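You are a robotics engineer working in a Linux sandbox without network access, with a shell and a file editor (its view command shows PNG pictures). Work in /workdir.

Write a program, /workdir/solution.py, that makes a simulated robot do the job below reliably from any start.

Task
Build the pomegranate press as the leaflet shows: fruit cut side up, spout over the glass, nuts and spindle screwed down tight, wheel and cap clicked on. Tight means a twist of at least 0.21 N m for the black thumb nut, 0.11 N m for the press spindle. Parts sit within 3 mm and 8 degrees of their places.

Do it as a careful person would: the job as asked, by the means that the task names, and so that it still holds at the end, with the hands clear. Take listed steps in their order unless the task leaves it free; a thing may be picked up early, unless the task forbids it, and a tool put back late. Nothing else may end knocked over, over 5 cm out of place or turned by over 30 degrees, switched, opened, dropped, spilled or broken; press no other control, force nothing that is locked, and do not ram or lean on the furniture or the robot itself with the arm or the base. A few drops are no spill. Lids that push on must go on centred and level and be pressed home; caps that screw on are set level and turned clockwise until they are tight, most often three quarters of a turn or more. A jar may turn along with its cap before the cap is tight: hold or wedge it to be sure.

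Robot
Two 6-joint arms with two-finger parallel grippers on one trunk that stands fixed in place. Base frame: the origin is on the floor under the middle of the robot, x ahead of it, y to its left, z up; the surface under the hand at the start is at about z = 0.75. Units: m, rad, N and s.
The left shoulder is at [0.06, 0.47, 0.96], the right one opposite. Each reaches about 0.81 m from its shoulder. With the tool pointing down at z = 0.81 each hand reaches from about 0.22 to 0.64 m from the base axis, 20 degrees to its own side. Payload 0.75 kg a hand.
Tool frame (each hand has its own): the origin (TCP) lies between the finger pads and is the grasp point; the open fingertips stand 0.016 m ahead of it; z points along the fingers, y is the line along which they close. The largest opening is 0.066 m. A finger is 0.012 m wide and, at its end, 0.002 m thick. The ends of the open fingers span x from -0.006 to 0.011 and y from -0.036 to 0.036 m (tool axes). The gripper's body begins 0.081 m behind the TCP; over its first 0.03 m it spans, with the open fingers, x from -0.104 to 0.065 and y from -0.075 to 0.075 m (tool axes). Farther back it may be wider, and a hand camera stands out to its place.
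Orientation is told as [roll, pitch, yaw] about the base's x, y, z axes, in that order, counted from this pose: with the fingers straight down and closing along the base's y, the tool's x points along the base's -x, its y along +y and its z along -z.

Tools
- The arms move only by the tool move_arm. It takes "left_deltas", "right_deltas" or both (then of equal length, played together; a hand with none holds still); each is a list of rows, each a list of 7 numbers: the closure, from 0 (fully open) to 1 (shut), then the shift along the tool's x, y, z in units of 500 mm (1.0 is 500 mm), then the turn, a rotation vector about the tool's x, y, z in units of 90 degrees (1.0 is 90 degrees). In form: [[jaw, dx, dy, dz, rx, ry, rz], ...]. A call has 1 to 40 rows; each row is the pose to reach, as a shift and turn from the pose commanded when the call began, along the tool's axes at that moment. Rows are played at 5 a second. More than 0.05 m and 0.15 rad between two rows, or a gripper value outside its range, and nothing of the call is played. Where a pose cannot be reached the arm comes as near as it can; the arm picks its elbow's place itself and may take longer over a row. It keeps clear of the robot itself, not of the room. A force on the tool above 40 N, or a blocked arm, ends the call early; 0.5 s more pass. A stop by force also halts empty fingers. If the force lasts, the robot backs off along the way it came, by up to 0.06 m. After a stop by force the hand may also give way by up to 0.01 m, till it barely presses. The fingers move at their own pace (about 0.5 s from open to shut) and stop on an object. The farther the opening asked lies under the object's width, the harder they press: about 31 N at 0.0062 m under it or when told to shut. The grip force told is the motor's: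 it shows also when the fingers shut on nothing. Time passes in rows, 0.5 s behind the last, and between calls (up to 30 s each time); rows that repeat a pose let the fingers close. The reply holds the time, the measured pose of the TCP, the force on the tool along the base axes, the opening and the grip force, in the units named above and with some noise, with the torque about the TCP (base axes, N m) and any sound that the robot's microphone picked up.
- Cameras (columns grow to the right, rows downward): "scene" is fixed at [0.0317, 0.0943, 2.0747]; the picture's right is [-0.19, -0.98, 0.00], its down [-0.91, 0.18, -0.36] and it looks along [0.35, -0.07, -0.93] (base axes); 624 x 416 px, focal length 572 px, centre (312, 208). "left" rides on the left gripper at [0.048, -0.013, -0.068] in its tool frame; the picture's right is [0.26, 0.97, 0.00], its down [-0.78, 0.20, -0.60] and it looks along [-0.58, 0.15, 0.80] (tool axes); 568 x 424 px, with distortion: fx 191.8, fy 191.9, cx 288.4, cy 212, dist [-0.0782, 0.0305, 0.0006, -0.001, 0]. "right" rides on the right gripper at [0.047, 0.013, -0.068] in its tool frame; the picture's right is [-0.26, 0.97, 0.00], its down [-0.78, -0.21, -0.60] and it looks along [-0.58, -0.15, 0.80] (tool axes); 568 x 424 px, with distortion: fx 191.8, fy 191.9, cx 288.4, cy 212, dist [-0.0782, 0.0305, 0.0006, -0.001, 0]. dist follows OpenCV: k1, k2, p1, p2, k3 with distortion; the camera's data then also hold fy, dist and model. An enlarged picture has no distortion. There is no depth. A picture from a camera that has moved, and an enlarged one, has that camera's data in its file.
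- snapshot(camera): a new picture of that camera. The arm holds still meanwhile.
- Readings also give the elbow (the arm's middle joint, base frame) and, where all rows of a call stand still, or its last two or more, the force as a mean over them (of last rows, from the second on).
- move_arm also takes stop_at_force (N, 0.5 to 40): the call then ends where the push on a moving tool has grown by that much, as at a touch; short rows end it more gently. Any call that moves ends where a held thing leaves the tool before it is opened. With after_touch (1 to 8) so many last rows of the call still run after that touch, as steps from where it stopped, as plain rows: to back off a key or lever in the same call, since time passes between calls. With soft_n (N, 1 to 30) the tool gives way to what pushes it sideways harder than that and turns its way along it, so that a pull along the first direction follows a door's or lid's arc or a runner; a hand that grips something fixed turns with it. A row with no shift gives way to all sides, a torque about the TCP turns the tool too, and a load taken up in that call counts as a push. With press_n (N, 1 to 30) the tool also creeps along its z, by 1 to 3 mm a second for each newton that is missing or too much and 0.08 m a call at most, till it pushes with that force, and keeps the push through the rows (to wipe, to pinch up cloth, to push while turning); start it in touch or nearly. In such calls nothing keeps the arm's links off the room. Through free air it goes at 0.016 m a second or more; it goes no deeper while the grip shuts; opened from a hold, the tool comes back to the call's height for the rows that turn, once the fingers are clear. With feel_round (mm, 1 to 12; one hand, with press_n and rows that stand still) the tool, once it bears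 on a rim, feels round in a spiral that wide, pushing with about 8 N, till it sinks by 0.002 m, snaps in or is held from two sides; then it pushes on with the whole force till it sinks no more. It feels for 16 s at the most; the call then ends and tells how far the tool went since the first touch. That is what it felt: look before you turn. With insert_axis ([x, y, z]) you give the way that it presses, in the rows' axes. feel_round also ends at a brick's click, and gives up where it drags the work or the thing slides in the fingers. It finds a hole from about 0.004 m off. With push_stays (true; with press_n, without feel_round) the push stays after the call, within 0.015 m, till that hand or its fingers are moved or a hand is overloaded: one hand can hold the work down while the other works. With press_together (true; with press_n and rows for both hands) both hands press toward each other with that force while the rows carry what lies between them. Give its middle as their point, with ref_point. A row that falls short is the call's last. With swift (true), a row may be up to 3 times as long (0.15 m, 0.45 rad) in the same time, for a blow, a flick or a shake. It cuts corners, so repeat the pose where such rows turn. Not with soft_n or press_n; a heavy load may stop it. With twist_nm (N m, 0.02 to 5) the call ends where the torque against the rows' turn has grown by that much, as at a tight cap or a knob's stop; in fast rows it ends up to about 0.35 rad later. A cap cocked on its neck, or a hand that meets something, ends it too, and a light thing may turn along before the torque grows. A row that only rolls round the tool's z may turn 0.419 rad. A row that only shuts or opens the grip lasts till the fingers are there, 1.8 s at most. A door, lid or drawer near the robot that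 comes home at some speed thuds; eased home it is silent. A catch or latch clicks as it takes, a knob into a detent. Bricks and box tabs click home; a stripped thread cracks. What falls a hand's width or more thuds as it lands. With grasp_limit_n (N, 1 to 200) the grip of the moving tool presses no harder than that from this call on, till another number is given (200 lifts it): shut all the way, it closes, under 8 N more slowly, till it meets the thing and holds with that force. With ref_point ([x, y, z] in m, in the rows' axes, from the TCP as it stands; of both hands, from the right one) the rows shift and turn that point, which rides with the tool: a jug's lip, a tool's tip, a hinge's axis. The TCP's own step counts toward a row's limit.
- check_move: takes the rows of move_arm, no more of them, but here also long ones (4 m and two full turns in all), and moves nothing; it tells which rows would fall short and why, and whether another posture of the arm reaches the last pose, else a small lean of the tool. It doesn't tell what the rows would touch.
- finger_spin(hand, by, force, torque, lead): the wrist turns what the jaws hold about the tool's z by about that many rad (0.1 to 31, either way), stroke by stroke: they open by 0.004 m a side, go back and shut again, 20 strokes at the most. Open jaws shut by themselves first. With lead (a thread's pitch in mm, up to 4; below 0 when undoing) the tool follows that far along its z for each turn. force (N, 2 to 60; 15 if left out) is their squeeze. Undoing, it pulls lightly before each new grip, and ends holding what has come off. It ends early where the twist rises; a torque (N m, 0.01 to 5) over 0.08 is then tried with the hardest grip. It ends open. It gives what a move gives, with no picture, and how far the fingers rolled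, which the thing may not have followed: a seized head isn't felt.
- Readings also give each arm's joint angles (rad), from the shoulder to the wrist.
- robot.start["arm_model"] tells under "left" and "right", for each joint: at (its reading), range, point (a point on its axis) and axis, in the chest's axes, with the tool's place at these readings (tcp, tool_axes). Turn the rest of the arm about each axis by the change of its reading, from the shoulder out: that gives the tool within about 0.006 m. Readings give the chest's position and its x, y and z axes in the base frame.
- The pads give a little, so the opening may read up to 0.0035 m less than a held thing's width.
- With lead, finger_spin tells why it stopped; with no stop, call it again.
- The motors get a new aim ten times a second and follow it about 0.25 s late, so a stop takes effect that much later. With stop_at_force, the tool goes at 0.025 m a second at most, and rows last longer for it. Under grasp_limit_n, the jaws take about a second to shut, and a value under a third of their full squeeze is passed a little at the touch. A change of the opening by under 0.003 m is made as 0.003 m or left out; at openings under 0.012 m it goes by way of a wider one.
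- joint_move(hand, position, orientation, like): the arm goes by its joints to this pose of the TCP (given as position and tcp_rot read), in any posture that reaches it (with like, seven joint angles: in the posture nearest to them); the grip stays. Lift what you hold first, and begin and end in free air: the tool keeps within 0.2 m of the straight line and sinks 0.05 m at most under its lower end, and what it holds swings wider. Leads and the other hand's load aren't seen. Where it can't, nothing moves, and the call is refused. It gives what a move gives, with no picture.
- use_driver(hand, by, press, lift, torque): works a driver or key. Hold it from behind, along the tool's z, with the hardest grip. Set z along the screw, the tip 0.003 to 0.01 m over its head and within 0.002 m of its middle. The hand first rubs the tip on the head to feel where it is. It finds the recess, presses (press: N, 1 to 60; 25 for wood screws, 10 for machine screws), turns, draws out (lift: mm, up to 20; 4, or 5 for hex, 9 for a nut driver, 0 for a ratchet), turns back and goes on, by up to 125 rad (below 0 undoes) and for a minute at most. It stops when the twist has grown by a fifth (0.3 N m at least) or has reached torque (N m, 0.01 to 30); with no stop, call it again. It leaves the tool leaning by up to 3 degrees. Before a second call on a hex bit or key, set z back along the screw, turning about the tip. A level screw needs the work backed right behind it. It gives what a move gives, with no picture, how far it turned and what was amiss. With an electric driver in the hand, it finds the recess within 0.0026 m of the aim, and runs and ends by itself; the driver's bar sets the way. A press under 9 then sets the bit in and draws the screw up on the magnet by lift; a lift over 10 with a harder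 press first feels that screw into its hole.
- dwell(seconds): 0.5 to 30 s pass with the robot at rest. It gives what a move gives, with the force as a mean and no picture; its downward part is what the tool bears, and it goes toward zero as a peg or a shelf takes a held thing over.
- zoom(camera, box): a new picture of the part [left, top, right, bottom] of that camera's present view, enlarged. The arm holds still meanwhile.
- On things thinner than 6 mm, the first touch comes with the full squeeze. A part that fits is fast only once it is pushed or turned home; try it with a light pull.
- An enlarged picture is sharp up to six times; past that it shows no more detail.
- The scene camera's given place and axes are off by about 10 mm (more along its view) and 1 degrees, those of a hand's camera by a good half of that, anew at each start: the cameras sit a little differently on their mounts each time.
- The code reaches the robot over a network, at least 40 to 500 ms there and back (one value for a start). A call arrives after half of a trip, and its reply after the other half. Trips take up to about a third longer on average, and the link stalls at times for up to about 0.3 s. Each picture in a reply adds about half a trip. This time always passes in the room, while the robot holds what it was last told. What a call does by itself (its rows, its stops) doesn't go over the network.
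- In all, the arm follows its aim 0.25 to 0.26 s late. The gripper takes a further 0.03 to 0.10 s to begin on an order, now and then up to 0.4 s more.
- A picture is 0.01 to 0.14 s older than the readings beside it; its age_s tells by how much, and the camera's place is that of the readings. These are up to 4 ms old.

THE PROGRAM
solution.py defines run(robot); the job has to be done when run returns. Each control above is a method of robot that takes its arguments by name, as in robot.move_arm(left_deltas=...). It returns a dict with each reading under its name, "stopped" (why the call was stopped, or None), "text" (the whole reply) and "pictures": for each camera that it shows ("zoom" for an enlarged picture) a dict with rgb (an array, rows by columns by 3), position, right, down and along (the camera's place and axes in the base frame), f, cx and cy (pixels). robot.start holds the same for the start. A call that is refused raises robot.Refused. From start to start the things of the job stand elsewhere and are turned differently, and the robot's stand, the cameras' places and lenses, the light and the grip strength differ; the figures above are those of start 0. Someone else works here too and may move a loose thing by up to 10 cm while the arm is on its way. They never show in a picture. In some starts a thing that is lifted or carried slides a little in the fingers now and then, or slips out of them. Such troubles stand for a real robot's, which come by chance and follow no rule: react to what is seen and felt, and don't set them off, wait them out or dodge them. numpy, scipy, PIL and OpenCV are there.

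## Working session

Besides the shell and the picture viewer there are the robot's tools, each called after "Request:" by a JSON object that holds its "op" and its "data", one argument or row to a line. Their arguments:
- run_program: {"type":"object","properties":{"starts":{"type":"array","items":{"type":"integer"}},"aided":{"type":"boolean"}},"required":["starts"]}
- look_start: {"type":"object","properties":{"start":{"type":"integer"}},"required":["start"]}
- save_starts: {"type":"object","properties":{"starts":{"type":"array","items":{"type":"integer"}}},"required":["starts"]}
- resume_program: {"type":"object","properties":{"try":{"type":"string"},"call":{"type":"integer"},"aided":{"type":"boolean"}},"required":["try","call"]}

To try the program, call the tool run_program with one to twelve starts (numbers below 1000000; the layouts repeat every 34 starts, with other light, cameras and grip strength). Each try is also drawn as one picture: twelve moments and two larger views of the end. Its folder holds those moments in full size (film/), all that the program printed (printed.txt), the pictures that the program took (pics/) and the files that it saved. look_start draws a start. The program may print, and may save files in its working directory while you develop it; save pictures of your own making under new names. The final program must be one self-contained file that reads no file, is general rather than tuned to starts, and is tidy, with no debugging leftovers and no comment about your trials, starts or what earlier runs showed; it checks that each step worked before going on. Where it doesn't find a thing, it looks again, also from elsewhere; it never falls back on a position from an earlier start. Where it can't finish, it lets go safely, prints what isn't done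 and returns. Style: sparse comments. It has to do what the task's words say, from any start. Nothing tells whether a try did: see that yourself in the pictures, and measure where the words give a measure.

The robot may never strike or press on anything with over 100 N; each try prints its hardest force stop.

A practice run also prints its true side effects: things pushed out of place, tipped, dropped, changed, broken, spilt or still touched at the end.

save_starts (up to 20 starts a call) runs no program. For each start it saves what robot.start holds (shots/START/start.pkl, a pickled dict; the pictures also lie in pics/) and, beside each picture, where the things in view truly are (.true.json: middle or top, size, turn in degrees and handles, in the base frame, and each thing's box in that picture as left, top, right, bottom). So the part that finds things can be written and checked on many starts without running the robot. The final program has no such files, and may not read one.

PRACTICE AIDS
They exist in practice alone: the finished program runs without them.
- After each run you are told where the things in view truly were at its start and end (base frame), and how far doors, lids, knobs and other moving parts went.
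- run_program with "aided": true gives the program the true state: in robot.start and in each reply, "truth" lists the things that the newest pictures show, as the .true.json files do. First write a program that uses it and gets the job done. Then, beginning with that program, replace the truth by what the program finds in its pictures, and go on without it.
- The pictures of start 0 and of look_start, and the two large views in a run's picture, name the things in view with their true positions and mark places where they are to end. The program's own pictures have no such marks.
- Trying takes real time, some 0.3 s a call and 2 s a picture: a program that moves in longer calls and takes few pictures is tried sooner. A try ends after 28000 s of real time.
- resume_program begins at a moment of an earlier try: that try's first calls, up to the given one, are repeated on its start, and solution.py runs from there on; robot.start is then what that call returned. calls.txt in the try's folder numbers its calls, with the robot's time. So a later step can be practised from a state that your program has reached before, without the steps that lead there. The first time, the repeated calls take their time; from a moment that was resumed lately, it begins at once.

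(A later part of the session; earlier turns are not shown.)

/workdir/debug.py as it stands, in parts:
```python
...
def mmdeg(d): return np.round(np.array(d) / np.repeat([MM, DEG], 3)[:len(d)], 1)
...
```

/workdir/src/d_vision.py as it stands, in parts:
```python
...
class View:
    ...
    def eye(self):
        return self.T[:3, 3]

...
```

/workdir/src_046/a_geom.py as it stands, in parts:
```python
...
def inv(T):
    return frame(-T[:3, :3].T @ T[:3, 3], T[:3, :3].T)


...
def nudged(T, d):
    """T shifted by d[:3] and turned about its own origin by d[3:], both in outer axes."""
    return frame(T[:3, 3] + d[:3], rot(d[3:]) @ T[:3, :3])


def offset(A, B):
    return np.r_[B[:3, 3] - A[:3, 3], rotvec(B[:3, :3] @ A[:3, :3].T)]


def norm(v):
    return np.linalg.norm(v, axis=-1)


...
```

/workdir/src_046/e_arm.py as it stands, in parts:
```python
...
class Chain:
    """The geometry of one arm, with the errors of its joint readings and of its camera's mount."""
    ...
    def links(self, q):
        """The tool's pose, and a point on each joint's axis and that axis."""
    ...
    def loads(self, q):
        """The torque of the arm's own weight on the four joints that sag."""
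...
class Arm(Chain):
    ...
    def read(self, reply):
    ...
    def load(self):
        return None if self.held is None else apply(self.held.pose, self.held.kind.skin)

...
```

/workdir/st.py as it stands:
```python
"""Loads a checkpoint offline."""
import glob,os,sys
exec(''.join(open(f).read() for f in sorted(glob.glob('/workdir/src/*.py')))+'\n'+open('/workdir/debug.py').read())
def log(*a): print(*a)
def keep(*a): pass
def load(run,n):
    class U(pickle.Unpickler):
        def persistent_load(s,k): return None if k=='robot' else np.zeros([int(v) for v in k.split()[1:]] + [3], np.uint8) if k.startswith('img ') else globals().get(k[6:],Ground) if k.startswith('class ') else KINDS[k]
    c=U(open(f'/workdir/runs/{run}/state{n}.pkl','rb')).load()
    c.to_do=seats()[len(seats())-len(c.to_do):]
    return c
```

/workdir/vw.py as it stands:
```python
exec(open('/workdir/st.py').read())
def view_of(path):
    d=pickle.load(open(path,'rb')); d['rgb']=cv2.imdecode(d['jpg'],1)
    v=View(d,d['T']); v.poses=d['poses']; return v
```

```bash
cd /workdir && export OMP_NUM_THREADS=1 OPENBLAS_NUM_THREADS=1 && cat > t_cal3.py <<'E'
exec(open('vw.py').read())
data=pickle.load(open('calall.pkl','rb'))
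def fit(d,ps=1,fs=1e-5,ds=1,skip=None):
    name,side,sign,sh,nm,err,guess,doubt,place,S=d
    a=Chain.__new__(Chain); a.side,a.sign,a.shoulder,a.nominal_mount=side,sign,sh,nm
    Di=np.linalg.inv(doubt*ds)
    L=[a.loads(s[0]) for s in S]
    def res(x,parts=False):
        e=x[:16]; P=nudged(place,x[16:22]); y=x[22:]
        r=[Di@(e-guess),x[16:22]/np.array([1e-3,1e-3,.5e-3,5e-4,5e-4,3e-3])/ps,y/fs]
        M=nudged(nm,e[10:])
        for i,(q,pl,seen,w) in enumerate(S):
            if i==skip: continue
            m=e[:6].copy(); m[1:5]+=e[6:10]*L[i]
            T=a.links(q+m)[0]; C=T@M; seen=seen.copy(); seen[2,3]*=1+y[0]
            r.append(w@np.kron(np.eye(2),C[:3,:3].T)@offset(T if pl is None else P,C@seen))
            if parts: print('   ',q,mmdeg(offset(T if pl is None else P,C@seen)),round(norm(r[-1]),1))
        return r if parts else np.concatenate(r)
    x=np.r_[err,np.zeros(7)]
    for _ in range(3):
        r=res(x); J=np.stack([(res(x+1e-6*d)-r)/1e-6 for d in np.eye(len(x))],1); x=x-np.linalg.lstsq(J,r,rcond=None)[0]
    r=res(x); return r@r,x,res
d=[d for d in data if d[0]=='046_start53r'][0]
for kw in ({},dict(ps=20),dict(fs=0.02),dict(ds=10),*[dict(skip=i) for i in range(7)]):
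    c,x,res=fit(d,**kw); print(kw,round(c),x*1e3)
    if not kw: print(res(x,True)[:2])
E
python t_cal3.py; grep -B3 -E "^sight right" runs/046_start53/log.txt | grep -v "\[k" | cut -c1-150
```

```text
{} 130 [ 10.8  -2.9   2.4 -58.5   6.4 -15.6   0.   -0.7   1.7   1.3   3.1   5.1  -2.3  -4.9   5.6   1.4   2.3   1.   -1.3   0.7  -0.2   5.   -0. ]
    [ 1.3  0.5  1.  -0.4  1.3  1.1] [-0.3 -0.4  0.7  0.2 -0.1  0. ] 2.7
    [ 0.3  0.1  1.8  0.7  1.1 -1.4] [ 0.8  3.2 -2.4 -0.2  0.1  0.3] 6.4
    [ 0.6  0.7  0.6 -0.1  1.9 -0.7] [-0.1  1.5 -1.4  0.   0.2  0.1] 2.8
    [ 1.  -0.2  2.1 -0.3  0.7  0.6] [-0.8 -0.3  0.4  0.1  0.2  0.2] 2.6
    [1.  0.4 1.2 0.1 1.8 0.7] [-0.1  0.3  0.   0.5 -0.2  0.1] 5.1
    [ 0.8  0.3  1.4  0.2  1.2 -0.5] [ 1.3  0.3 -0.9 -0.  -0.   0.1] 3.6
    [-1.  -0.6  2.   0.1  1.7 -0.1] [ 0.1  0.2  0.2 -0.   0.1 -0. ] 1.9
    [-1.  -0.6  2.   0.1  1.7 -0.1] [0.1 0.2 0.1 0.1 0.1 0. ] 1.5
[array([ 0.4, -0.2,  0.1, -1.3,  0.2, -0.4,  0.1,  0.8,  0.2,  0.3,  1. , -0.5, -0.4,  0.8,  0.2,  0.4]), array([ 2.3,  1. , -2.5,  1.4, -0.3,  1.7])]
{'ps': 20} 76 [  3.6   7.7   3.8 -56.4   3.8 -15.3  -0.6  -2.2   0.9   1.3   3.2   4.9  -2.1  -7.2   2.4   0.5   6.4   1.2  -2.7   8.7   0.1   0.7  -0. ]
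{'fs': 0.02} 96 [ 10.8  -1.8   8.1 -59.    8.9 -15.8   0.3  -2.7  -5.1  -2.5   2.5   5.   -1.4  -4.2   5.    1.9   1.2  -0.1  -0.4   0.5   0.1   5.4  -9.9]
{'ds': 10} 124 [ 10.7  -2.8 -11.9 -58.6   7.  -16.    0.    2.8   1.7  -1.8   3.1   5.1  -2.3  -5.    5.7   1.6   2.3   1.   -1.2   0.7  -0.2   5.3  -0. ]
{'skip': 0} 118 [ 11.3   0.5   0.8 -59.    8.2 -14.6  -0.2  -1.2   0.5   2.1   3.1   5.1  -2.4  -4.7   5.8   1.5   2.7   1.4  -1.1   0.5  -0.1   5.   -0. ]
{'skip': 1} 74 [ 12.6  -6.    3.2 -60.   10.2 -14.6   0.2  -0.9   3.8   2.    3.1   5.   -2.2  -5.3   6.2   1.5   1.2  -0.   -0.5   0.4  -0.    5.   -0. ]
{'skip': 2} 120 [ 10.6  -4.7   6.9 -57.9   6.2 -15.9   0.2  -1.5   3.1   1.8   3.2   5.   -2.4  -5.1   4.8   1.3   1.9   0.7  -1.4   0.7  -0.3   4.9  -0. ]
{'skip': 3} 120 [ 11.1  -8.    7.3 -58.3   4.  -15.    0.4  -1.    1.1   2.1   3.1   5.1  -2.4  -5.1   5.8   1.4   2.1   0.9  -1.3   0.7  -0.2   4.4  -0. ]
{'skip': 4} 95 [  9.8  -5.    4.4 -57.7   5.1 -16.2   0.   -0.8  -0.2   0.3   3.1   5.   -2.3  -6.2   6.3   1.2   2.5   1.2  -0.8   0.5   0.1   5.1  -0. ]
{'skip': 5} 111 [ 10.3  -1.2   3.3 -58.4   7.4 -17.3  -0.1  -1.1   4.5  -2.2   3.2   5.1  -2.3  -4.1   5.1   1.7   2.1   0.7  -1.2   0.6  -0.1   5.5  -0. ]
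{'skip': 6} 123 [ 10.7  -2.9   2.8 -58.3   6.6 -15.5   0.1  -0.9   1.3   0.9   3.2   5.4  -2.5  -4.5   5.7   1.6   2.2   0.9  -1.2   0.7  -0.1   4.7  -0. ]
    right [ 396.1 -285.6 1020.7] w 66.1 F [-5.3 -3.1 -2. ] 
    right [ 492.2 -142.6 1007.2] w 66.1 F [-10.1  -8.6  -4.7] 
sight right score 0.37 n 320 surprise 3.0 [ 2.3 25.2  2.5  3.3  1.3 -0.4]
    right [ 312.8   25.4 1026. ] w 66.1 F [-3.3 -9.5 -3. ] 
sight right score 0.46 n 524 surprise 19.3 [ -5.  -11.7   6.1   0.2  -0.5  -1.1]
    right [ 393.3 -131.5 1002.9] w 66.1 F [ 6.1  5.8 -0.6] 
    right [ 410.1 -241.6  996.4] w 66.1 F [-3.6 -0.7 -1.5] 
sight right score 0.38 n 529 surprise 13.8 [ 0.6 -9.5 -2.6 -0.3 -0.2 -1.1]
    right [ 492.5 -204.9 1013.2] w 66.1 F [-11.8  -7.6  -5.1] 
sight right score 0.42 n 358 surprise 4.4 [-2.6 -0.5  0.6  0.1  0.3  0.1]
--
    right [ 354.5 -168.1 1001.3] w 66.1 F [4.7 5.3 1.5] 
    right [ 328.3 -173.8 1009.8] w 66.1 F [ 4.9  5.  -0.1] 
sight right score 0.46 n 487 surprise 4.5 [-0.9 -1.3  0.2  0.1  0.2 -0.1]
    right [ 288.5 -111.4 1040.3] w 66.1 F [-5.2 -7.4 -3.6] 
sight right score 0.46 n 484 surprise 3.0 [ 0.7  1.9  1.2  0.3 -0.1  0.1]
--
fingers right score 0.35 n 237 surprise 18.8 [-2.1  2.6 -0.9  0.1  0.2  1.2]
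    right [ 401.5 -104.6 1003.3] w 66.1 F [7.4 8.  1. ] 
sight right score 0.40 n 510 surprise 4.9 [ 0.6 -1.9 -0.1 -0.1 -0.1 -0.1]
```

```bash
cd /workdir && cat src/i_skills.py src/k_job.py
```

```text
# ---------------------------------------------------------------- taking and setting down

HOVER = 6 * MM
MIDDLE = np.array([0.4, 0.0])


def resting_poses(thing):
    """The ways in which a thing may be left on the table, at the origin."""
    kind = thing.kind
    if thing.name != "spindle" and not (thing.name == "column" and lies(thing.T)):
        return [frame((0, 0, TABLE), rz(yaw)) for yaw in np.arange(0, kind.symmetry or 0.1, 30 * DEG)]
    slope = math.asin(thing.T[2, 2]) if abs(thing.T[2, 2]) < 0.25 else 10 * DEG * (thing.name == "spindle")
    poses = [lying((0, 0, 0), yaw, slope, kind) for yaw in np.arange(8) * math.pi / 4]
    return [raised(T, TABLE - apply(T, kind.skin)[:, 2].min()) for T in poses]


class Handler(Cell):
    """Takes things and sets them down."""

    def above(self, arm, T, height):
        """Joint readings over a pose of the tool, this high or as near to it as the arm comes."""
        best = q = arm.readings(T)
        if q is None:
            raise Trouble("a pose is out of reach")
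        for rise in (height / 2, height):
            leg = lifted(arm, q, T[2, 3] + rise)
            best = best if leg is None else leg[-1]
        return best

    def lookout(self, arm, T, height, thing):
        """Joint readings for a look at a thing: from over a pose of the tool where that shows it well."""
        for rise in height + np.arange(5) * 0.015 if not lies(thing.T) else ():
            q = self.above(arm, T, rise)
            if arm.covers(apply(inv(arm.tool(q)) @ thing.T, thing.kind.skin)).mean() > 0.95:
                return q
        return self.overlook(arm, thing, self.above(arm, T, height))

    def overlook(self, arm, thing, near):
        """Joint readings, not far from given ones, from which the hand's camera looks down on a thing."""
        marks, options = apply(thing.T, thing.kind.skin), []
        rays = [ry(-angle * DEG)[:, 2] for angle in (12, 40)]
        for azimuth, tilt, ray, far in itertools.product(np.arange(12) * math.tau / 12, TILTS[:13], rays, (0.14, 0.18, 0.24)):
            T = hand_pose(marks.mean(0), azimuth, tilt, arm.mount[:3, 3] * (1, 0, 1) + far * ray)
            q = arm.readings(T)
            if q is not None and arm.covers(apply(inv(T), marks)).all():
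                options.append((6 * T[2, :3] @ ray + 0.2 * norm(q - near) + 5 * far + 0.2 * strain(q), q))
        obstacles, others = self.obstacles(), self.blockers(arm, thing)[1:]
        for _, q in sorted(options, key=lambda option: option[0]):
            eye = arm.camera(q)[0][:3, 3]
            hidden = np.any([shape.hides(apply(inv(T), marks + 3 * MM * UP), apply(inv(T), eye)) for shape, T in others], 0)
            if clearance(arm, q, obstacles, arm.opening) > 0.02 and (thing.parent or hidden.mean() < 0.2):
                return q
        return near

    def come_to(self, arm, q):
        """Goes straight to joint readings where the tool hardly turns on the way, and else by a free way."""
        if norm(offset(arm.T, arm.tool(q))[3:]) < 0.2 and norm(offset(arm.T, arm.tool(q))[:2]) < 0.03:
            arm.line(arm.tool(q))
        else:
            self.travel(arm, q, gap=0.006)

    def find_close(self, arm, thing):
        """Measures a thing that is about to be taken; tells how far it is from where it was thought to be."""
        before = thing.T
        if lies(before):
            return self.find_lying_close(arm, thing)
        turn = 3 if thing.kind.symmetry else 0.01
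        lean = 0.3 if thing.parent is None else 1.5
        fit = self.sight(arm, thing, [5, 5, 1.5], [lean, lean, turn])
        if fit.score < 0.25:
            thing.lose()
        thing.T = fit.T if thing.parent else level(fit.T, fit.T[2, 3])
        return norm(offset(before, fit.T)[:2])

    def find_lying_close(self, arm, thing):
        kind, before = thing.kind, thing.T
        view = self.aim(arm, thing, 0.015)
        centre = [*apply(before, (0, 0, kind.at)), math.atan2(before[1, 2], before[0, 2]), math.asin(before[2, 2])]
        fit = match_metal([(view, view.steeliness(2.5))], kind, centre, [5 * MM, 5 * MM, 1.5 * MM, 8 * DEG, 6 * DEG])
        keep(view, [(kind.shape, fit.T)], thing.name)  #DBG
        log(f"  lying {thing.name} score {fit.score:.2f} tilt {tilt_of(fit.T) / DEG:.0f} {mmdeg(offset(before, fit.T))}")  #DBG
        if fit.score < 0.3:
            thing.lose()
        thing.T = fit.T
        return norm(apply(fit.T, (0, 0, kind.at)) - centre[:3])

    def grasp(self, arm, thing, grip):
        """Looks closely at a thing and brings the open fingers round it."""
        if arm.jaw > 0:
            arm.set_jaw(FULL_OPENING)
        for _ in range(2):
            goal = thing.T @ grip_pose(thing.kind, *grip)
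            over = thing.obstacles()[:, 7].max() - goal[2, 3] + 0.022
            self.travel(arm, self.lookout(arm, goal, over + 0.015 + 0.03 * max(lean_of(goal), 0), thing))
            if self.find_close(arm, thing) < 0.012:
                return self.reach_round(arm, thing, grip)
            if self.source(thing).price(arm, grip_pose(thing.kind, *grip)) == math.inf:
                break
        raise Trouble(f"the {thing.name} has shifted")

    def reach_round(self, arm, thing, grip):
        goal = thing.T @ grip_pose(thing.kind, *grip)
        over = thing.obstacles()[:, 7].max() - goal[2, 3] + 0.022
        arm.set_jaw(thing.kind.ajar if thing.parent is self.base else thing.kind.open)
        self.come_to(arm, self.above(arm, goal, over - 0.002))
        if norm(arm.stray(goal, (0, 0, 0))[:2]) > 6 * MM and arm.readings(raised(goal, over - 0.008), arm.q) is not None:
            arm.line(raised(goal, over - 0.008))
        arm.settle(raised(goal, arm.T[2, 3] - goal[2, 3]), within=1.0 * MM, slack=4 * MM, tries=3)
        arm.line(raised(goal, 1.0 * MM), 0.008)
        arm.settle(goal, within=0.8 * MM, slack=1.2 * MM, tries=4)

    def close_on(self, arm, thing, grip):
        kind, play = thing.kind, (15 if grip[3] else 5) * MM
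        arm.set_jaw(0, kind.force)
        if not max(kind.width - play, 0.4 * kind.width) < arm.opening < kind.width + play:
            self.release(arm, thing)
            raise Trouble(f"the fingers did not close on the {thing.name}")
        thing.mount(arm)
        thing.pose[1, 3] -= apply(thing.pose, rz(grip[0]) @ (0, grip[2] * kind.aside, kind.at))[1]
        arm.held, arm.gripped, arm.as_taken = thing, arm.opening, thing.pose.copy()

    def pick(self, arm, thing, grip):
        log(f"pick {thing.name} {arm.side} az {grip[0] / DEG:.0f} tilt {grip[1] / DEG:.0f} {grip[2]}")  #DBG
        rise = self.rise_of(thing)
        self.grasp(arm, thing, grip)
        self.close_on(arm, thing, grip)
        self.lift(arm, raised(arm.T, rise))

    def lift(self, arm, goal):
        """Goes up to a pose, and on till the readings show that it has got there."""
        arm.line(goal, 0.008)
        if goal[2, 3] - arm.T[2, 3] > 3 * MM:
            arm.settle(goal, within=3 * MM, slack=3 * MM, tries=3)

    def rise_of(self, thing):
        """How far a thing has to go straight up to come free."""
        if thing.parent is self.rack:
            return (0.045 if thing.name == "column" else 0.008) + HOVER
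        return 0.012 if thing.parent is None else max(thing.seat.start()[2, 3] + thing.seat.rise - thing.pose[2, 3], 0) + HOVER

    def withdraw(self, arm, thing):
        height = thing.obstacles()[:, 7].max() + 0.022
        for T in (raised(arm.T, max(height - arm.T[2, 3], 0.005)), raised(arm.T, 0.012)):
            if arm.readings(T, arm.q) is not None:
                return arm.line(T, 0.012)

    def sight_held(self, arm):
        thing = arm.held
        view = self.aim(arm, thing, 8 * MM)
        turn = [3, 3, 2.5] if thing.kind.aside else [1, 3, 1.5]
        fit = self.sight(arm, thing, [1.5, 0.5, 1.5], turn, view, arm.T @ frame((0, 0, 0.01)))
        if fit.score < 0.2:
            raise Trouble(f"the {thing.name} does not sit in the fingers as it should")
        thing.T = fit.T
        return view

    def put(self, arm, parent):
        thing, arm.held = arm.held, None
        thing.mount(parent)
        self.release(arm, thing)

    def release(self, arm, thing):
        arm.set_jaw(thing.kind.ajar)
        arm.relax()
        self.withdraw(arm, thing)
        arm.set_jaw(FULL_OPENING)

    def sink(self, arm, goal, depth, speed, **options):
        """Lowers the tool toward `depth` under the goal; tells how far above the goal it has stayed."""
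        leg = arm.leg(arm.q, raised(goal, -depth))
        if leg is None:
            raise Trouble("the way down is out of reach")
        arm.follow([leg], speed, free=False, **options)
        log(f"  sink {mmdeg(-arm.stray(goal, (0, 0, 0.01)))}")  #DBG
        return arm.T[2, 3] - goal[2, 3]

    def set_down(self, arm, T, measure=True):
        """Stands the held thing on the table."""
        thing = arm.held
        self.travel(arm, self.above(arm, raised(T, 0.012) @ inv(thing.pose), 0.015))
        if measure and not lies(T):
            self.sight_held(arm)
        goal = T @ inv(thing.pose)
        arm.line(raised(goal, 5 * MM), 0.012)
        self.sink(arm, goal, 3.5 * MM, 0.003)
        self.put(arm, None)
        thing.T = thing.T if lies(T) else level(thing.T)

    def spots(self, thing, near, avoid=None, count=10):
        """Free poses on the table for a thing, well apart, and as near to a point as may be."""
        step = 4 * MM
        grid = np.stack(np.meshgrid(np.arange(0.2, 0.7, step), np.arange(-0.5, 0.6, step), indexing="ij"), -1)
        points = np.c_[grid.reshape(-1, 2), np.full(grid[..., 0].size, TABLE)]
        others = self.obstacles(thing) if avoid is None else np.vstack([self.obstacles(thing), avoid])
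        others[:, 6] = 0
        inland, bare = self.ground(points)
        room = np.float32(np.min([distances(points, others, False), inland + 0.004, bare + 0.014], 0).reshape(grid.shape[:2]))
        attitudes, found = resting_poses(thing), []
        for T in attitudes:
            footprint = np.zeros((81, 81), np.uint8)
            for skin in thing.kind.skins:
                cv2.fillConvexPoly(footprint, cv2.convexHull(np.int32(apply(T, skin)[:, 1::-1] / step + 40.5)), 1)
            free = cv2.erode(room, footprint, borderValue=0)
            price = np.where(free > 0.015, norm(grid - near[:2]) + 3 * np.maximum(0.04 - free, 0), np.inf)
            for _ in range(max(count // len(attitudes), count // 3)):
                if price.min() < np.inf:
                    spot = grid[np.unravel_index(price.argmin(), price.shape)]
                    found.append(shifted(T, (*spot, 0)))
                    price[norm(grid - spot) < 0.045] = np.inf
        return found

    def stances(self, thing, T, rise, seat=False):
        return Stances(thing, T, rise, self.obstacles(thing), seat)

    def source(self, thing):
        return self.stances(thing, thing.T, self.rise_of(thing), thing.parent is self.base)

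    def move_over(self, carry, thing, spot):
        self.pick(carry.arm, thing, carry.grip)
        self.set_down(carry.arm, spot @ frame(R=rz(carry.turn)))

    def put_away(self, arm):
        """Leaves the held thing on a free spot; one that has rolled far in the fingers is left for the table to right."""
        thing = arm.held
        places = arm.T[:2, 3], MIDDLE - (0, 0.15 * arm.sign), MIDDLE - (0, 0.35 * arm.sign)
        for (measure, pose), near in itertools.product(((True, thing.pose), (False, arm.as_taken)), places):
            thing.pose, options = pose, []
            tips, obstacles = apply(inv(pose), finger_points(thing.kind.open)), self.obstacles()
            for spot, turn in itertools.product(self.spots(thing, near), np.arange(0, math.tau, thing.kind.symmetry or 15 * DEG)):
                spot = spot @ frame(R=rz(turn))
                gap = max(0.0, TABLE + 0.5 * MM - apply(spot, tips)[:, 2].min())
                if gap < 0.012:
                    price = Stances(thing, raised(spot, gap), 0.02, obstacles).price(arm, inv(pose))
                    options.append((price + gap / MM, raised(spot, gap)))
            price, spot = min(options, key=lambda option: option[0], default=(math.inf, None))
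            if price < math.inf:
                return self.set_down(arm, spot, measure)
        raise Trouble(f"there is no place to put the {thing.name} down")

    def let_go(self):
        """Gets both hands empty and up from the things."""
        for arm in self.arms:
            if arm.held is None and arm.jaw > 0:
                arm.set_jaw(min(arm.opening + 0.01, FULL_OPENING))
                arm.relax()
                arm.follow([lifted(arm, arm.q, max(1.0, arm.T[2, 3])) or [arm.q, arm.q]])
                arm.set_jaw(FULL_OPENING)
        for arm in self.arms:
            if arm.held is not None:
                self.put_away(arm)


# ---------------------------------------------------------------- the job

class Seat:
    """A part's place on the base, and how far above where it is let go it begins to engage (mm).

    `over` names the parts on which it is centred, wherever they have come to sit; a `loose` seat does not centre it.
    A part that clicks on rests `click` too high till it is pressed home.
    """

    def __init__(self, name, at, rise, over=(), loose=False, thread=None, click=0):
        self.name, self.at, self.rise = name, np.array(at) * MM, rise * MM
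        self.over, self.loose, self.thread, self.click = over, loose, thread, click * MM
        self.guides, self.part, self.slack = [], None, max(2.8, rise / 30) * MM
        self.steps = self.setbacks = 0

    def pose(self):
        centres = [thing.pose[:2, 3] for thing in self.guides] + [self.at[:2]]
        return frame((*np.mean(centres, 0), self.at[2]))

    def start(self):
        """Where the part is let go: in its place, at the start of its thread or on its catch."""
        return raised(self.pose(), self.thread.travel if self.thread else self.click)

    @property
    def ringed(self):
        """Those of the guides that lie free till this part is round them."""
        return [thing for thing in self.guides if thing.seat.rise == 0]

    @property
    def tender(self):
        """The things that a part which feels for its way would push about."""
        return self.ringed + [t for thing in self.guides for inner in thing.seat.ringed for t in (inner, thing)]

    def is_filled(self):
        if self.part.parent is None or any(norm(thing.pose[:2, 3] - self.at[:2]) > 2.7 * MM for thing in self.ringed):
            return False
        return norm(self.part.pose[:2, 3] - self.at[:2]) < 3.5 * MM


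def seats():
    return [Seat("glass", (0, RING_Y, 15.8), 4.2, loose=True),
            Seat("strainer", (0, RING_Y, 45.8), 12, ["glass"], loose=True),
            Seat("pan", (0, 0, 72), 7),
            Seat("disc", (0, 0, 76), 7, ["pan"]),
            Seat("fruit", (0, 0, 85), 0, ["disc"], loose=True),
            Seat("basket", (0, 0, 76), 36, ["disc", "fruit"], loose=True),
            Seat("plate", (0, 0, 112), 14.2, ["basket"], loose=True),
            *[Seat("column", (x, 0, 15.8), 176.4) for x in (-ROD_X, ROD_X)],
            Seat("crossbar", (0, 0, 155.8), 36.4),
            *[Seat("washer", (x, 0, 169.8), 22.4) for x in (-ROD_X, ROD_X)],
            *[Seat("nut", (x, 0, 173.8), 10.9, thread=Thread(7.5, 1.25, 0.3)) for x in (-ROD_X, ROD_X)],
            Seat("spindle", (0, 0, 144), 28, ["crossbar"], thread=Thread(10.2, 1.7, 0.18)),
            Seat("wheel", (0, 0, 198), 9, ["crossbar"], click=2),
            Seat("cap", (0, 0, 212.4), 4.8, ["wheel"], click=1.4)]


class Builder(Fastener):
    """Works through the leaflet's steps."""

    def __init__(self, robot):
        super().__init__(robot)
        self.to_do, self.done, self.sited = seats(), [], False

    def candidates(self, seat):
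        """The thing that sits badly in a seat, or else the loose ones that fit it."""
        things = [t for t in self.named(seat.name) if t.parent is not self.base or t.seat is seat]
        if all(t.T is None for t in things):
            self.search(things[0])
        return [t for t in things if t.parent is self.base] or [t for t in things if t.T is not None]

    def plan(self, seat):
        """The thing for a seat, the way to take it, and the spot where it changes hands or grip, if it has to."""
        random = np.random.default_rng(seat.steps)

        def best(source, target):
            ways = carries(self.arms, source, target)
            return sorted(ways, key=lambda way: way.price + 0.3 * seat.setbacks * random.normal())[:1]

        goal, options = self.base.T @ seat.start(), []
        ends = {t: (self.source(t), self.stances(t, goal, seat.rise + HOVER + 2 * MM, True)) for t in self.candidates(seat)}
        for thing, (source, target) in ends.items():
            options += [(way.price, thing, way, None) for way in best(source, target)]
        for thing, (source, target) in ends.items():
            for near, enough in ((MIDDLE, 4.5), (thing.T[:2, 3], 7), (goal[:2, 3], 9)):
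                for spot in self.spots(thing, near) if all(option[0] > enough for option in options) else ():
                    stop = self.stances(thing, spot, 0.02)
                    for way in best(source, stop):
                        onward = min([20 + 20 * norm(spot[:2, 3] - MIDDLE)] + [other.price for other in best(stop, target)])
                        options.append((1.3 + max(way.price, onward) + 0.3 * min(way.price, onward), thing, way, spot))
        if not options:
            raise Trouble(f"no way is found to bring the {seat.name} to its place")
        log(f"plan {seat.name} {sorted((round(float(o[0]), 1), o[3] is None) for o in options)[:4]}")  #DBG
        return min(options, key=lambda option: option[0])[1:]

    def install(self, seat):
        """Does the next piece of work on a seat; tells whether its part is in place for good."""
        seat.guides = [self.named(name)[0] for name in seat.over]
        if seat.part is not None and seat.part.parent is self.base:
            return self.screw_down(seat.part, seat) if seat.thread else self.click_on(seat.part, seat)
        thing, way, spot = self.plan(seat)
        if spot is not None:
            self.move_over(way, thing, spot)
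            return False
        self.pick(way.arm, thing, way.grip)
        thing.seat, seat.part, way.arm.clicked = seat, None, False
        self.fit_in(way.arm, seat, way.turn)
        self.put(way.arm, self.base)
        clicked = bool(seat.click) and way.arm.clicked
        excess = self.inspect(way.arm, thing, seat.pose() if clicked else seat.start())
        if not clicked and (abs(excess) > seat.slack or not self.centre(way.arm, thing, way.grip)):
            raise Trouble(f"the {thing.name} does not sit right")
        seat.part = thing
        return clicked or not (seat.click or seat.thread)

    def click_on(self, thing, seat):
        arm = self.push_home(thing)
        excess = self.inspect(arm, thing, seat.pose())
        if not arm.clicked and excess > seat.click / 2:
            seat.part = thing if excess < seat.click + seat.slack else None
            raise Trouble(f"the {thing.name} has not clicked on")
        return True

    def step(self):
        self.let_go()
        if self.rack is None:
            return self.get_bearings()
        begun = any(t.seat is self.to_do[0] and t.parent is self.base for t in self.things)
        if self.done and not begun and not self.done[-1].is_filled():
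            self.done[-1].part = None
            self.to_do.insert(0, self.done.pop())
        self.take_stock()
        too_far = self.headroom(self.base.T) < 0 and all(t.parent is not self.base for t in self.named("column"))
        self.sited = not too_far and (self.sited or not self.shut_in(self.base.T))
        if not self.sited:
            self.sited = self.bring_base_nearer()
        elif self.install(self.to_do[0]):
            self.done.append(self.to_do.pop(0))

    def build(self):
        while self.to_do and self.to_do[0].setbacks < 7 and self.to_do[0].steps < 20:
            seat = self.to_do[0]
            seat.steps += 1
            try:
                self.step()
            except (Trouble, self.robot.Refused) as trouble:
                print(f"Setback with the {seat.name}: {trouble}")
                log("TROUBLE", trouble)  #DBG
                seat.setbacks += 1
            checkpoint(self)  #DBG

    def unload(self):
        """Lowers whatever is still held till it bears on something, and opens the hand."""
        for arm in self.arms:
            if arm.held is not None:
                self.sink(arm, raised(arm.T, TABLE - apply(arm.T, arm.load())[:, 2].min()), 0, 0.006, stop_at_force=18)
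                self.put(arm, None)

    def stand_back(self):
        for action in (self.let_go, self.unload, self.make_room):
            try:
                action()
            except (Trouble, self.robot.Refused) as trouble:
                print(f"While standing back: {trouble}")


def run(robot):
    builder = Builder(robot)
    try:
        builder.build()
    finally:
        builder.stand_back()
    if builder.to_do:
        print("Not done:", ", ".join(seat.name for seat in builder.to_do))
    else:
        print("The press is built.")
```

```bash
cd /workdir && cat src/f_plan.py
```

```text
# ---------------------------------------------------------------- keeping clear

def distances(points, obstacles, floor=True):
    """Signed distance from each point to the nearest obstacle or to the table."""
    x, y, hx, hy, r, wall, low, high, c, s = obstacles.T
    dx, dy, z = points[:, :1] - x, points[:, 1:2] - y, points[:, 2:]
    u, v = np.abs(c * dx + s * dy) - hx, np.abs(c * dy - s * dx) - hy
    side = np.hypot(np.maximum(u, 0), np.maximum(v, 0)) + np.minimum(np.maximum(u, v), 0) - r
    side = np.where(wall > 0, np.abs(side + wall / 2) - wall / 2, side)
    over = np.maximum(low - z, z - high)
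    gap = np.hypot(np.maximum(side, 0), np.maximum(over, 0)) + np.minimum(np.maximum(side, over), 0)
    return np.minimum(gap.min(1, initial=1.0), points[:, 2] - TABLE if floor else 1.0)


def finger_skin():
    points = []
    for z in (*np.arange(15.5, -20, -3), -22, -27, -33, -40, -50, -60):
        s = (15.5 - max(z, -40)) / 55.5
        low, high = (-1.6 - 20.4 * s, 8.4 + 10.5 * s) if z > -45 else (-29, 26)
        points += [(x, y, z) for x in np.linspace(low, high, 3 + 2 * (z < -10)) for y in (5.5 * s, 1.8 + 24.6 * s)]
    return np.array(points) * MM


def hand_balls():
    """Balls (middle and radius) that fill the gripper's body, its camera and its housing, with a margin."""
    balls = [(x, y, -96, 21) for x in (-10, 10) for y in np.linspace(-60, 60, 7)]
    balls += [(x, y, z, 20) for x, z in ((32, -85), (52, -76)) for y in (-14, 14)]
    balls += [(x, y, z, 22) for x, z in ((-35, -122), (-60, -127), (-88, -116), (-82, -135)) for y in (-10, 10)]
    balls += [(0, 0, z, 42) for z in (-125, -150, -175, -200)]
    return np.array(balls) * MM


FINGER_SKIN, HAND_BALLS = finger_skin(), hand_balls()


def finger_points(opening):
    return np.vstack([(FINGER_SKIN + (0, opening / 2, 0)) * (1, side, 1) for side in (-1, 1)])


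def clearance(arm, q, obstacles, opening, load=None, exempt=None, floor=True):
    """How near the fingers, the held thing's points or the arm come to the obstacles.

    The fingers are not checked against the `exempt` obstacles, which they are meant to touch.
    """
    T, joints, _ = arm.links(q + arm.misreading(q))
    tips = apply(T, finger_points(opening) if load is None else np.vstack([finger_points(opening), load]))
    limb = joints[3] + np.linspace(0.1, 1, 8)[:, None] * (joints[2] - joints[3])
    bulk = np.vstack([apply(T, HAND_BALLS[:, :3]), limb])
    everything = obstacles if exempt is None else np.vstack([obstacles, exempt])
    return min(distances(tips, obstacles, floor).min(), (distances(bulk, everything) - np.r_[HAND_BALLS[:, 3], [0.04] * 8]).min())


def lifted(arm, q, height):
    """The leg that raises the tool to a height, drawing it in toward the shoulder where it must."""
    T = arm.tool(q)
    inward = unit((arm.shoulder - T[:3, 3] + T[:3, 2] * TOOL_LENGTH) * (1, 1, 0))
    for pull in (0, 0.01, 0.025, 0.05, 0.09):
        leg = arm.leg(q, shifted(T, UP * max(height - T[2, 3], 0) + inward * pull))
        if leg is not None:
            return leg
    return None


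def joint_line(a, b):
    return list(np.linspace(a, b, 2 + int(np.abs(a - b).max() / 0.03)))


def exits(arm, q, clear):
    """Ways out from a posture: some way straight up, and then by the joints."""
    random, found = np.random.default_rng(0), []
    for rise in random.uniform(0, 0.16, 90):
        up = lifted(arm, q, arm.tool(q)[2, 3] + rise)
        if up is not None and clear(up):
            on = joint_line(up[-1], up[-1] + random.uniform() * random.normal((0, -0.5, 0, 0, 0, 0), 0.3))
            if strain(on[-1]) < strain(q) + 1 and arm.readings(arm.tool(on[-1]), on[-1]) is not None and clear(on):
                found.append([up, on])
    return found


def route(arm, start, goal, obstacles, opening, load=None, gap=0.012):
    """Legs from one set of joint readings to another: up no higher than needed, across, and down."""
    ends = [arm.tool(q) for q in (start, goal)]
    floor = [clearance(arm, q, obstacles, opening, load) for q in (start, goal)]

    def clear(leg, least):
        return all(clearance(arm, q, obstacles, opening, load) >= least for q in leg[::-1])

    low, high = sorted(T[2, 3] for T in ends)
    least = [min(f - 1.5 * MM, 4 * MM) for f in floor]
    for loosely, height in itertools.product((load is None, True), [low, *np.arange(high, 1.2, 0.02)]):
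        up, down = lifted(arm, start, height), lifted(arm, goal, height)
        if up is None or down is None:
            continue
        options = [arm.leg(up[-1], arm.tool(down[-1]), turns) for turns in (0, 1, -1)]
        options = [leg for leg in options if leg is not None and np.abs(leg[-1] - down[-1]).max() < 0.05]
        if loosely:
            options.append(joint_line(up[-1], down[-1]))
        for across in options:
            if clear(across, gap) and clear(up, least[0]) and clear(down, least[1]):
                return [up, across, down[::-1]]
    ways = [[way for way in exits(arm, q, functools.partial(clear, least=room)) if clear(way[1][-1:], gap + 0.01)]
            for q, room in zip((start, goal), least)]
    for (up, out), (down, into) in sorted(itertools.product(*ways), key=lambda pair: norm(pair[0][1][-1] - pair[1][1][-1])):
        if clear(joint_line(out[-1], into[-1]), gap):
            return [up, out, joint_line(out[-1], into[-1]), into[::-1], down[::-1]]
    return None


# ---------------------------------------------------------------- choosing grips

TILTS = np.array([0, -12, 12, -22, 22, -32, 32, -41, 41, -50, 50, -60, 60, -72, 72, -85, 85]) * DEG


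def hand_pose(point, azimuth, tilt, grip=(0, 0, 0)):
    """The tool's pose with `grip` at the point; a positive tilt leans the hand back, away from the azimuth."""
    return frame(point, rz(azimuth) @ ry(-tilt) @ DOWN) @ frame(-np.array(grip, float))


def lean_of(T):
    return math.atan2(-T[2, 0], -T[2, 2])


def grip_pose(kind, azimuth, tilt, side, slant):
    """The tool's pose in the frame of the thing that it grips; slanted jaws pinch a head across its rims or faces."""
    if slant:
        grip = (3.4 * MM, 0, (22.5 if abs(slant) > 1 else 10.5) * MM)
        return frame((0, 0, kind.at), rz(azimuth) @ rx(slant)) @ hand_pose((0, 0, 0), 0, tilt, grip)
    lift = 5 * MM * (abs(math.cos(tilt)) + abs(math.sin(tilt)) - 1) if kind.at < 0.013 else 0
    point = rz(azimuth) @ (0, side * kind.aside, kind.at + lift)
    return hand_pose(point, azimuth, tilt, (2.5 * MM * (tilt != 0), 0, 10.5 * MM))


def holds(thing, T):
    """The tilts, sides and slants by which a thing at this pose may be gripped."""
    found = list(itertools.product(TILTS, (1, -1) if thing.kind.aside else (1,), (0,)))
    if lies(T):
        found += [(sign * tilt * DEG, 1, 0) for tilt in (97, 110, 122, 133) for sign in (-1, 1)]
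    if lies(T) and thing.name == "spindle":
        found += [(math.pi / 2, 1, sign * math.pi / 2) for sign in (-1, 1)]
        found += [(sign * tilt * DEG, 1, slant * DEG) for tilt in (30, 42, 124, 136) for sign in (-1, 1) for slant in (-70, -36, 36, 70)]
    return found


def azimuths(thing, side):
    return [a for a in np.arange(24) * math.tau / 24 if thing.name != "pan" or side * math.cos(a) > -0.7]


def strain(q):
    """A price for postures near a straight elbow, a straight wrist or the end of a joint's travel."""
    ends = np.minimum(q - JOINT_LOW, JOINT_HIGH - q)[[0, 1, 3, 4, 5]]
    return 2 * math.exp((0.3 - q[2]) / 0.15) + 3 * math.exp(-abs(q[4]) / 0.2) + (q[4] < 0) + np.exp(-ends / 0.1).sum() + 0.1 * q[3] ** 2


class Stances:
    """The ways in which the arms can hold a thing at one pose and raise it straight by `rise`."""

    def __init__(self, thing, T, rise, obstacles, seat=False):
        self.thing, self.T, self.rise, self.seat, self.known = thing, T, rise, seat, {}
        self.opening, self.least = (thing.kind.ajar, -0.5 * MM) if seat else (thing.kind.open, 1.5 * MM)
        self.own = thing.obstacles(T)
        reach = norm(obstacles[:, :2] - T[:2, 3]) - norm(obstacles[:, 2:4]) - obstacles[:, 4]
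        self.obstacles = obstacles[reach < 0.4]

    def price(self, arm, grip):
        T = self.T @ grip
        if abs(T[2, 1]) > 0.35 or T[2, 2] > 0.1 or apply(T, finger_points(self.opening))[:, 2].min() < TABLE - 1 * MM:
            return math.inf
        q = arm.readings(T)
        top = None if q is None else arm.readings(raised(T, self.rise), q)
        if top is None or np.abs(top - q).max() > 1.2:
            return math.inf
        gap = 1.0
        for height in np.r_[0, self.rise, np.arange(0.035, TABLE + 0.2 - T[2, 3], 0.035)]:
            on_way = arm.readings(raised(T, height), q) if height else q
            if on_way is not None:
                spare = clearance(arm, on_way, self.obstacles, self.opening, exempt=self.own, floor=False)
                gap = min(gap, spare - 4 * MM * (height > self.rise + 0.01))
            if gap < self.least:
                return math.inf
        lean = lean_of(T)
        price = 4 * math.exp(-gap / (5 * MM)) + max(strain(q), strain(top)) + (lean / 0.8) ** 2 + 0.6 * max(lean, 0) + 3 * abs(T[2, 1])
        if self.seat and len(self.thing.kind.marks):
            marks = apply(inv(grip), self.thing.kind.marks)
            price += (~arm.covers(marks) | fingers(self.thing.kind.width, 2).hides(marks, arm.mount[:3, 3])).sum()
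        return price

    def options(self, arm, hold):
        key = arm, hold
            prices = [(self.price(arm, grip_pose(self.thing.kind, a, *hold)), a) for a in azimuths(self.thing, hold[1])]
            self.known[key] = sorted(option for option in prices if option[0] < math.inf)


class Carry:
    """Which arm takes a thing, by which grip, and by how much it turns a round thing on the way."""

    def __init__(self, price, arm, grip, turn):
        self.price, self.arm, self.grip, self.turn = price, arm, grip, turn


def carries(arms, source, target):
    """The ways to take a thing from one pose to another in one go, the cheapest first."""
    kind, found = source.thing.kind, []
    for hold, arm in itertools.product(holds(source.thing, source.T), arms):
        if not lies(target.T) and any((hold[0] / 0.8) ** 2 > carry.price for carry in found) or not source.options(arm, hold):
            continue
        for (first, a), (second, b) in itertools.product(source.options(arm, hold), target.options(arm, hold)):
            turn = wrap(b - a)
            if not kind.symmetry or abs(math.remainder(turn, kind.symmetry)) < 1e-6:
                swing = norm(rotvec(target.T[:3, :3] @ rz(turn) @ source.T[:3, :3].T))
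                found.append(Carry(first + second + 0.1 * swing + (hold[2] != 0), arm, (a, *hold), turn))
    return sorted(found, key=lambda carry: carry.price)
```

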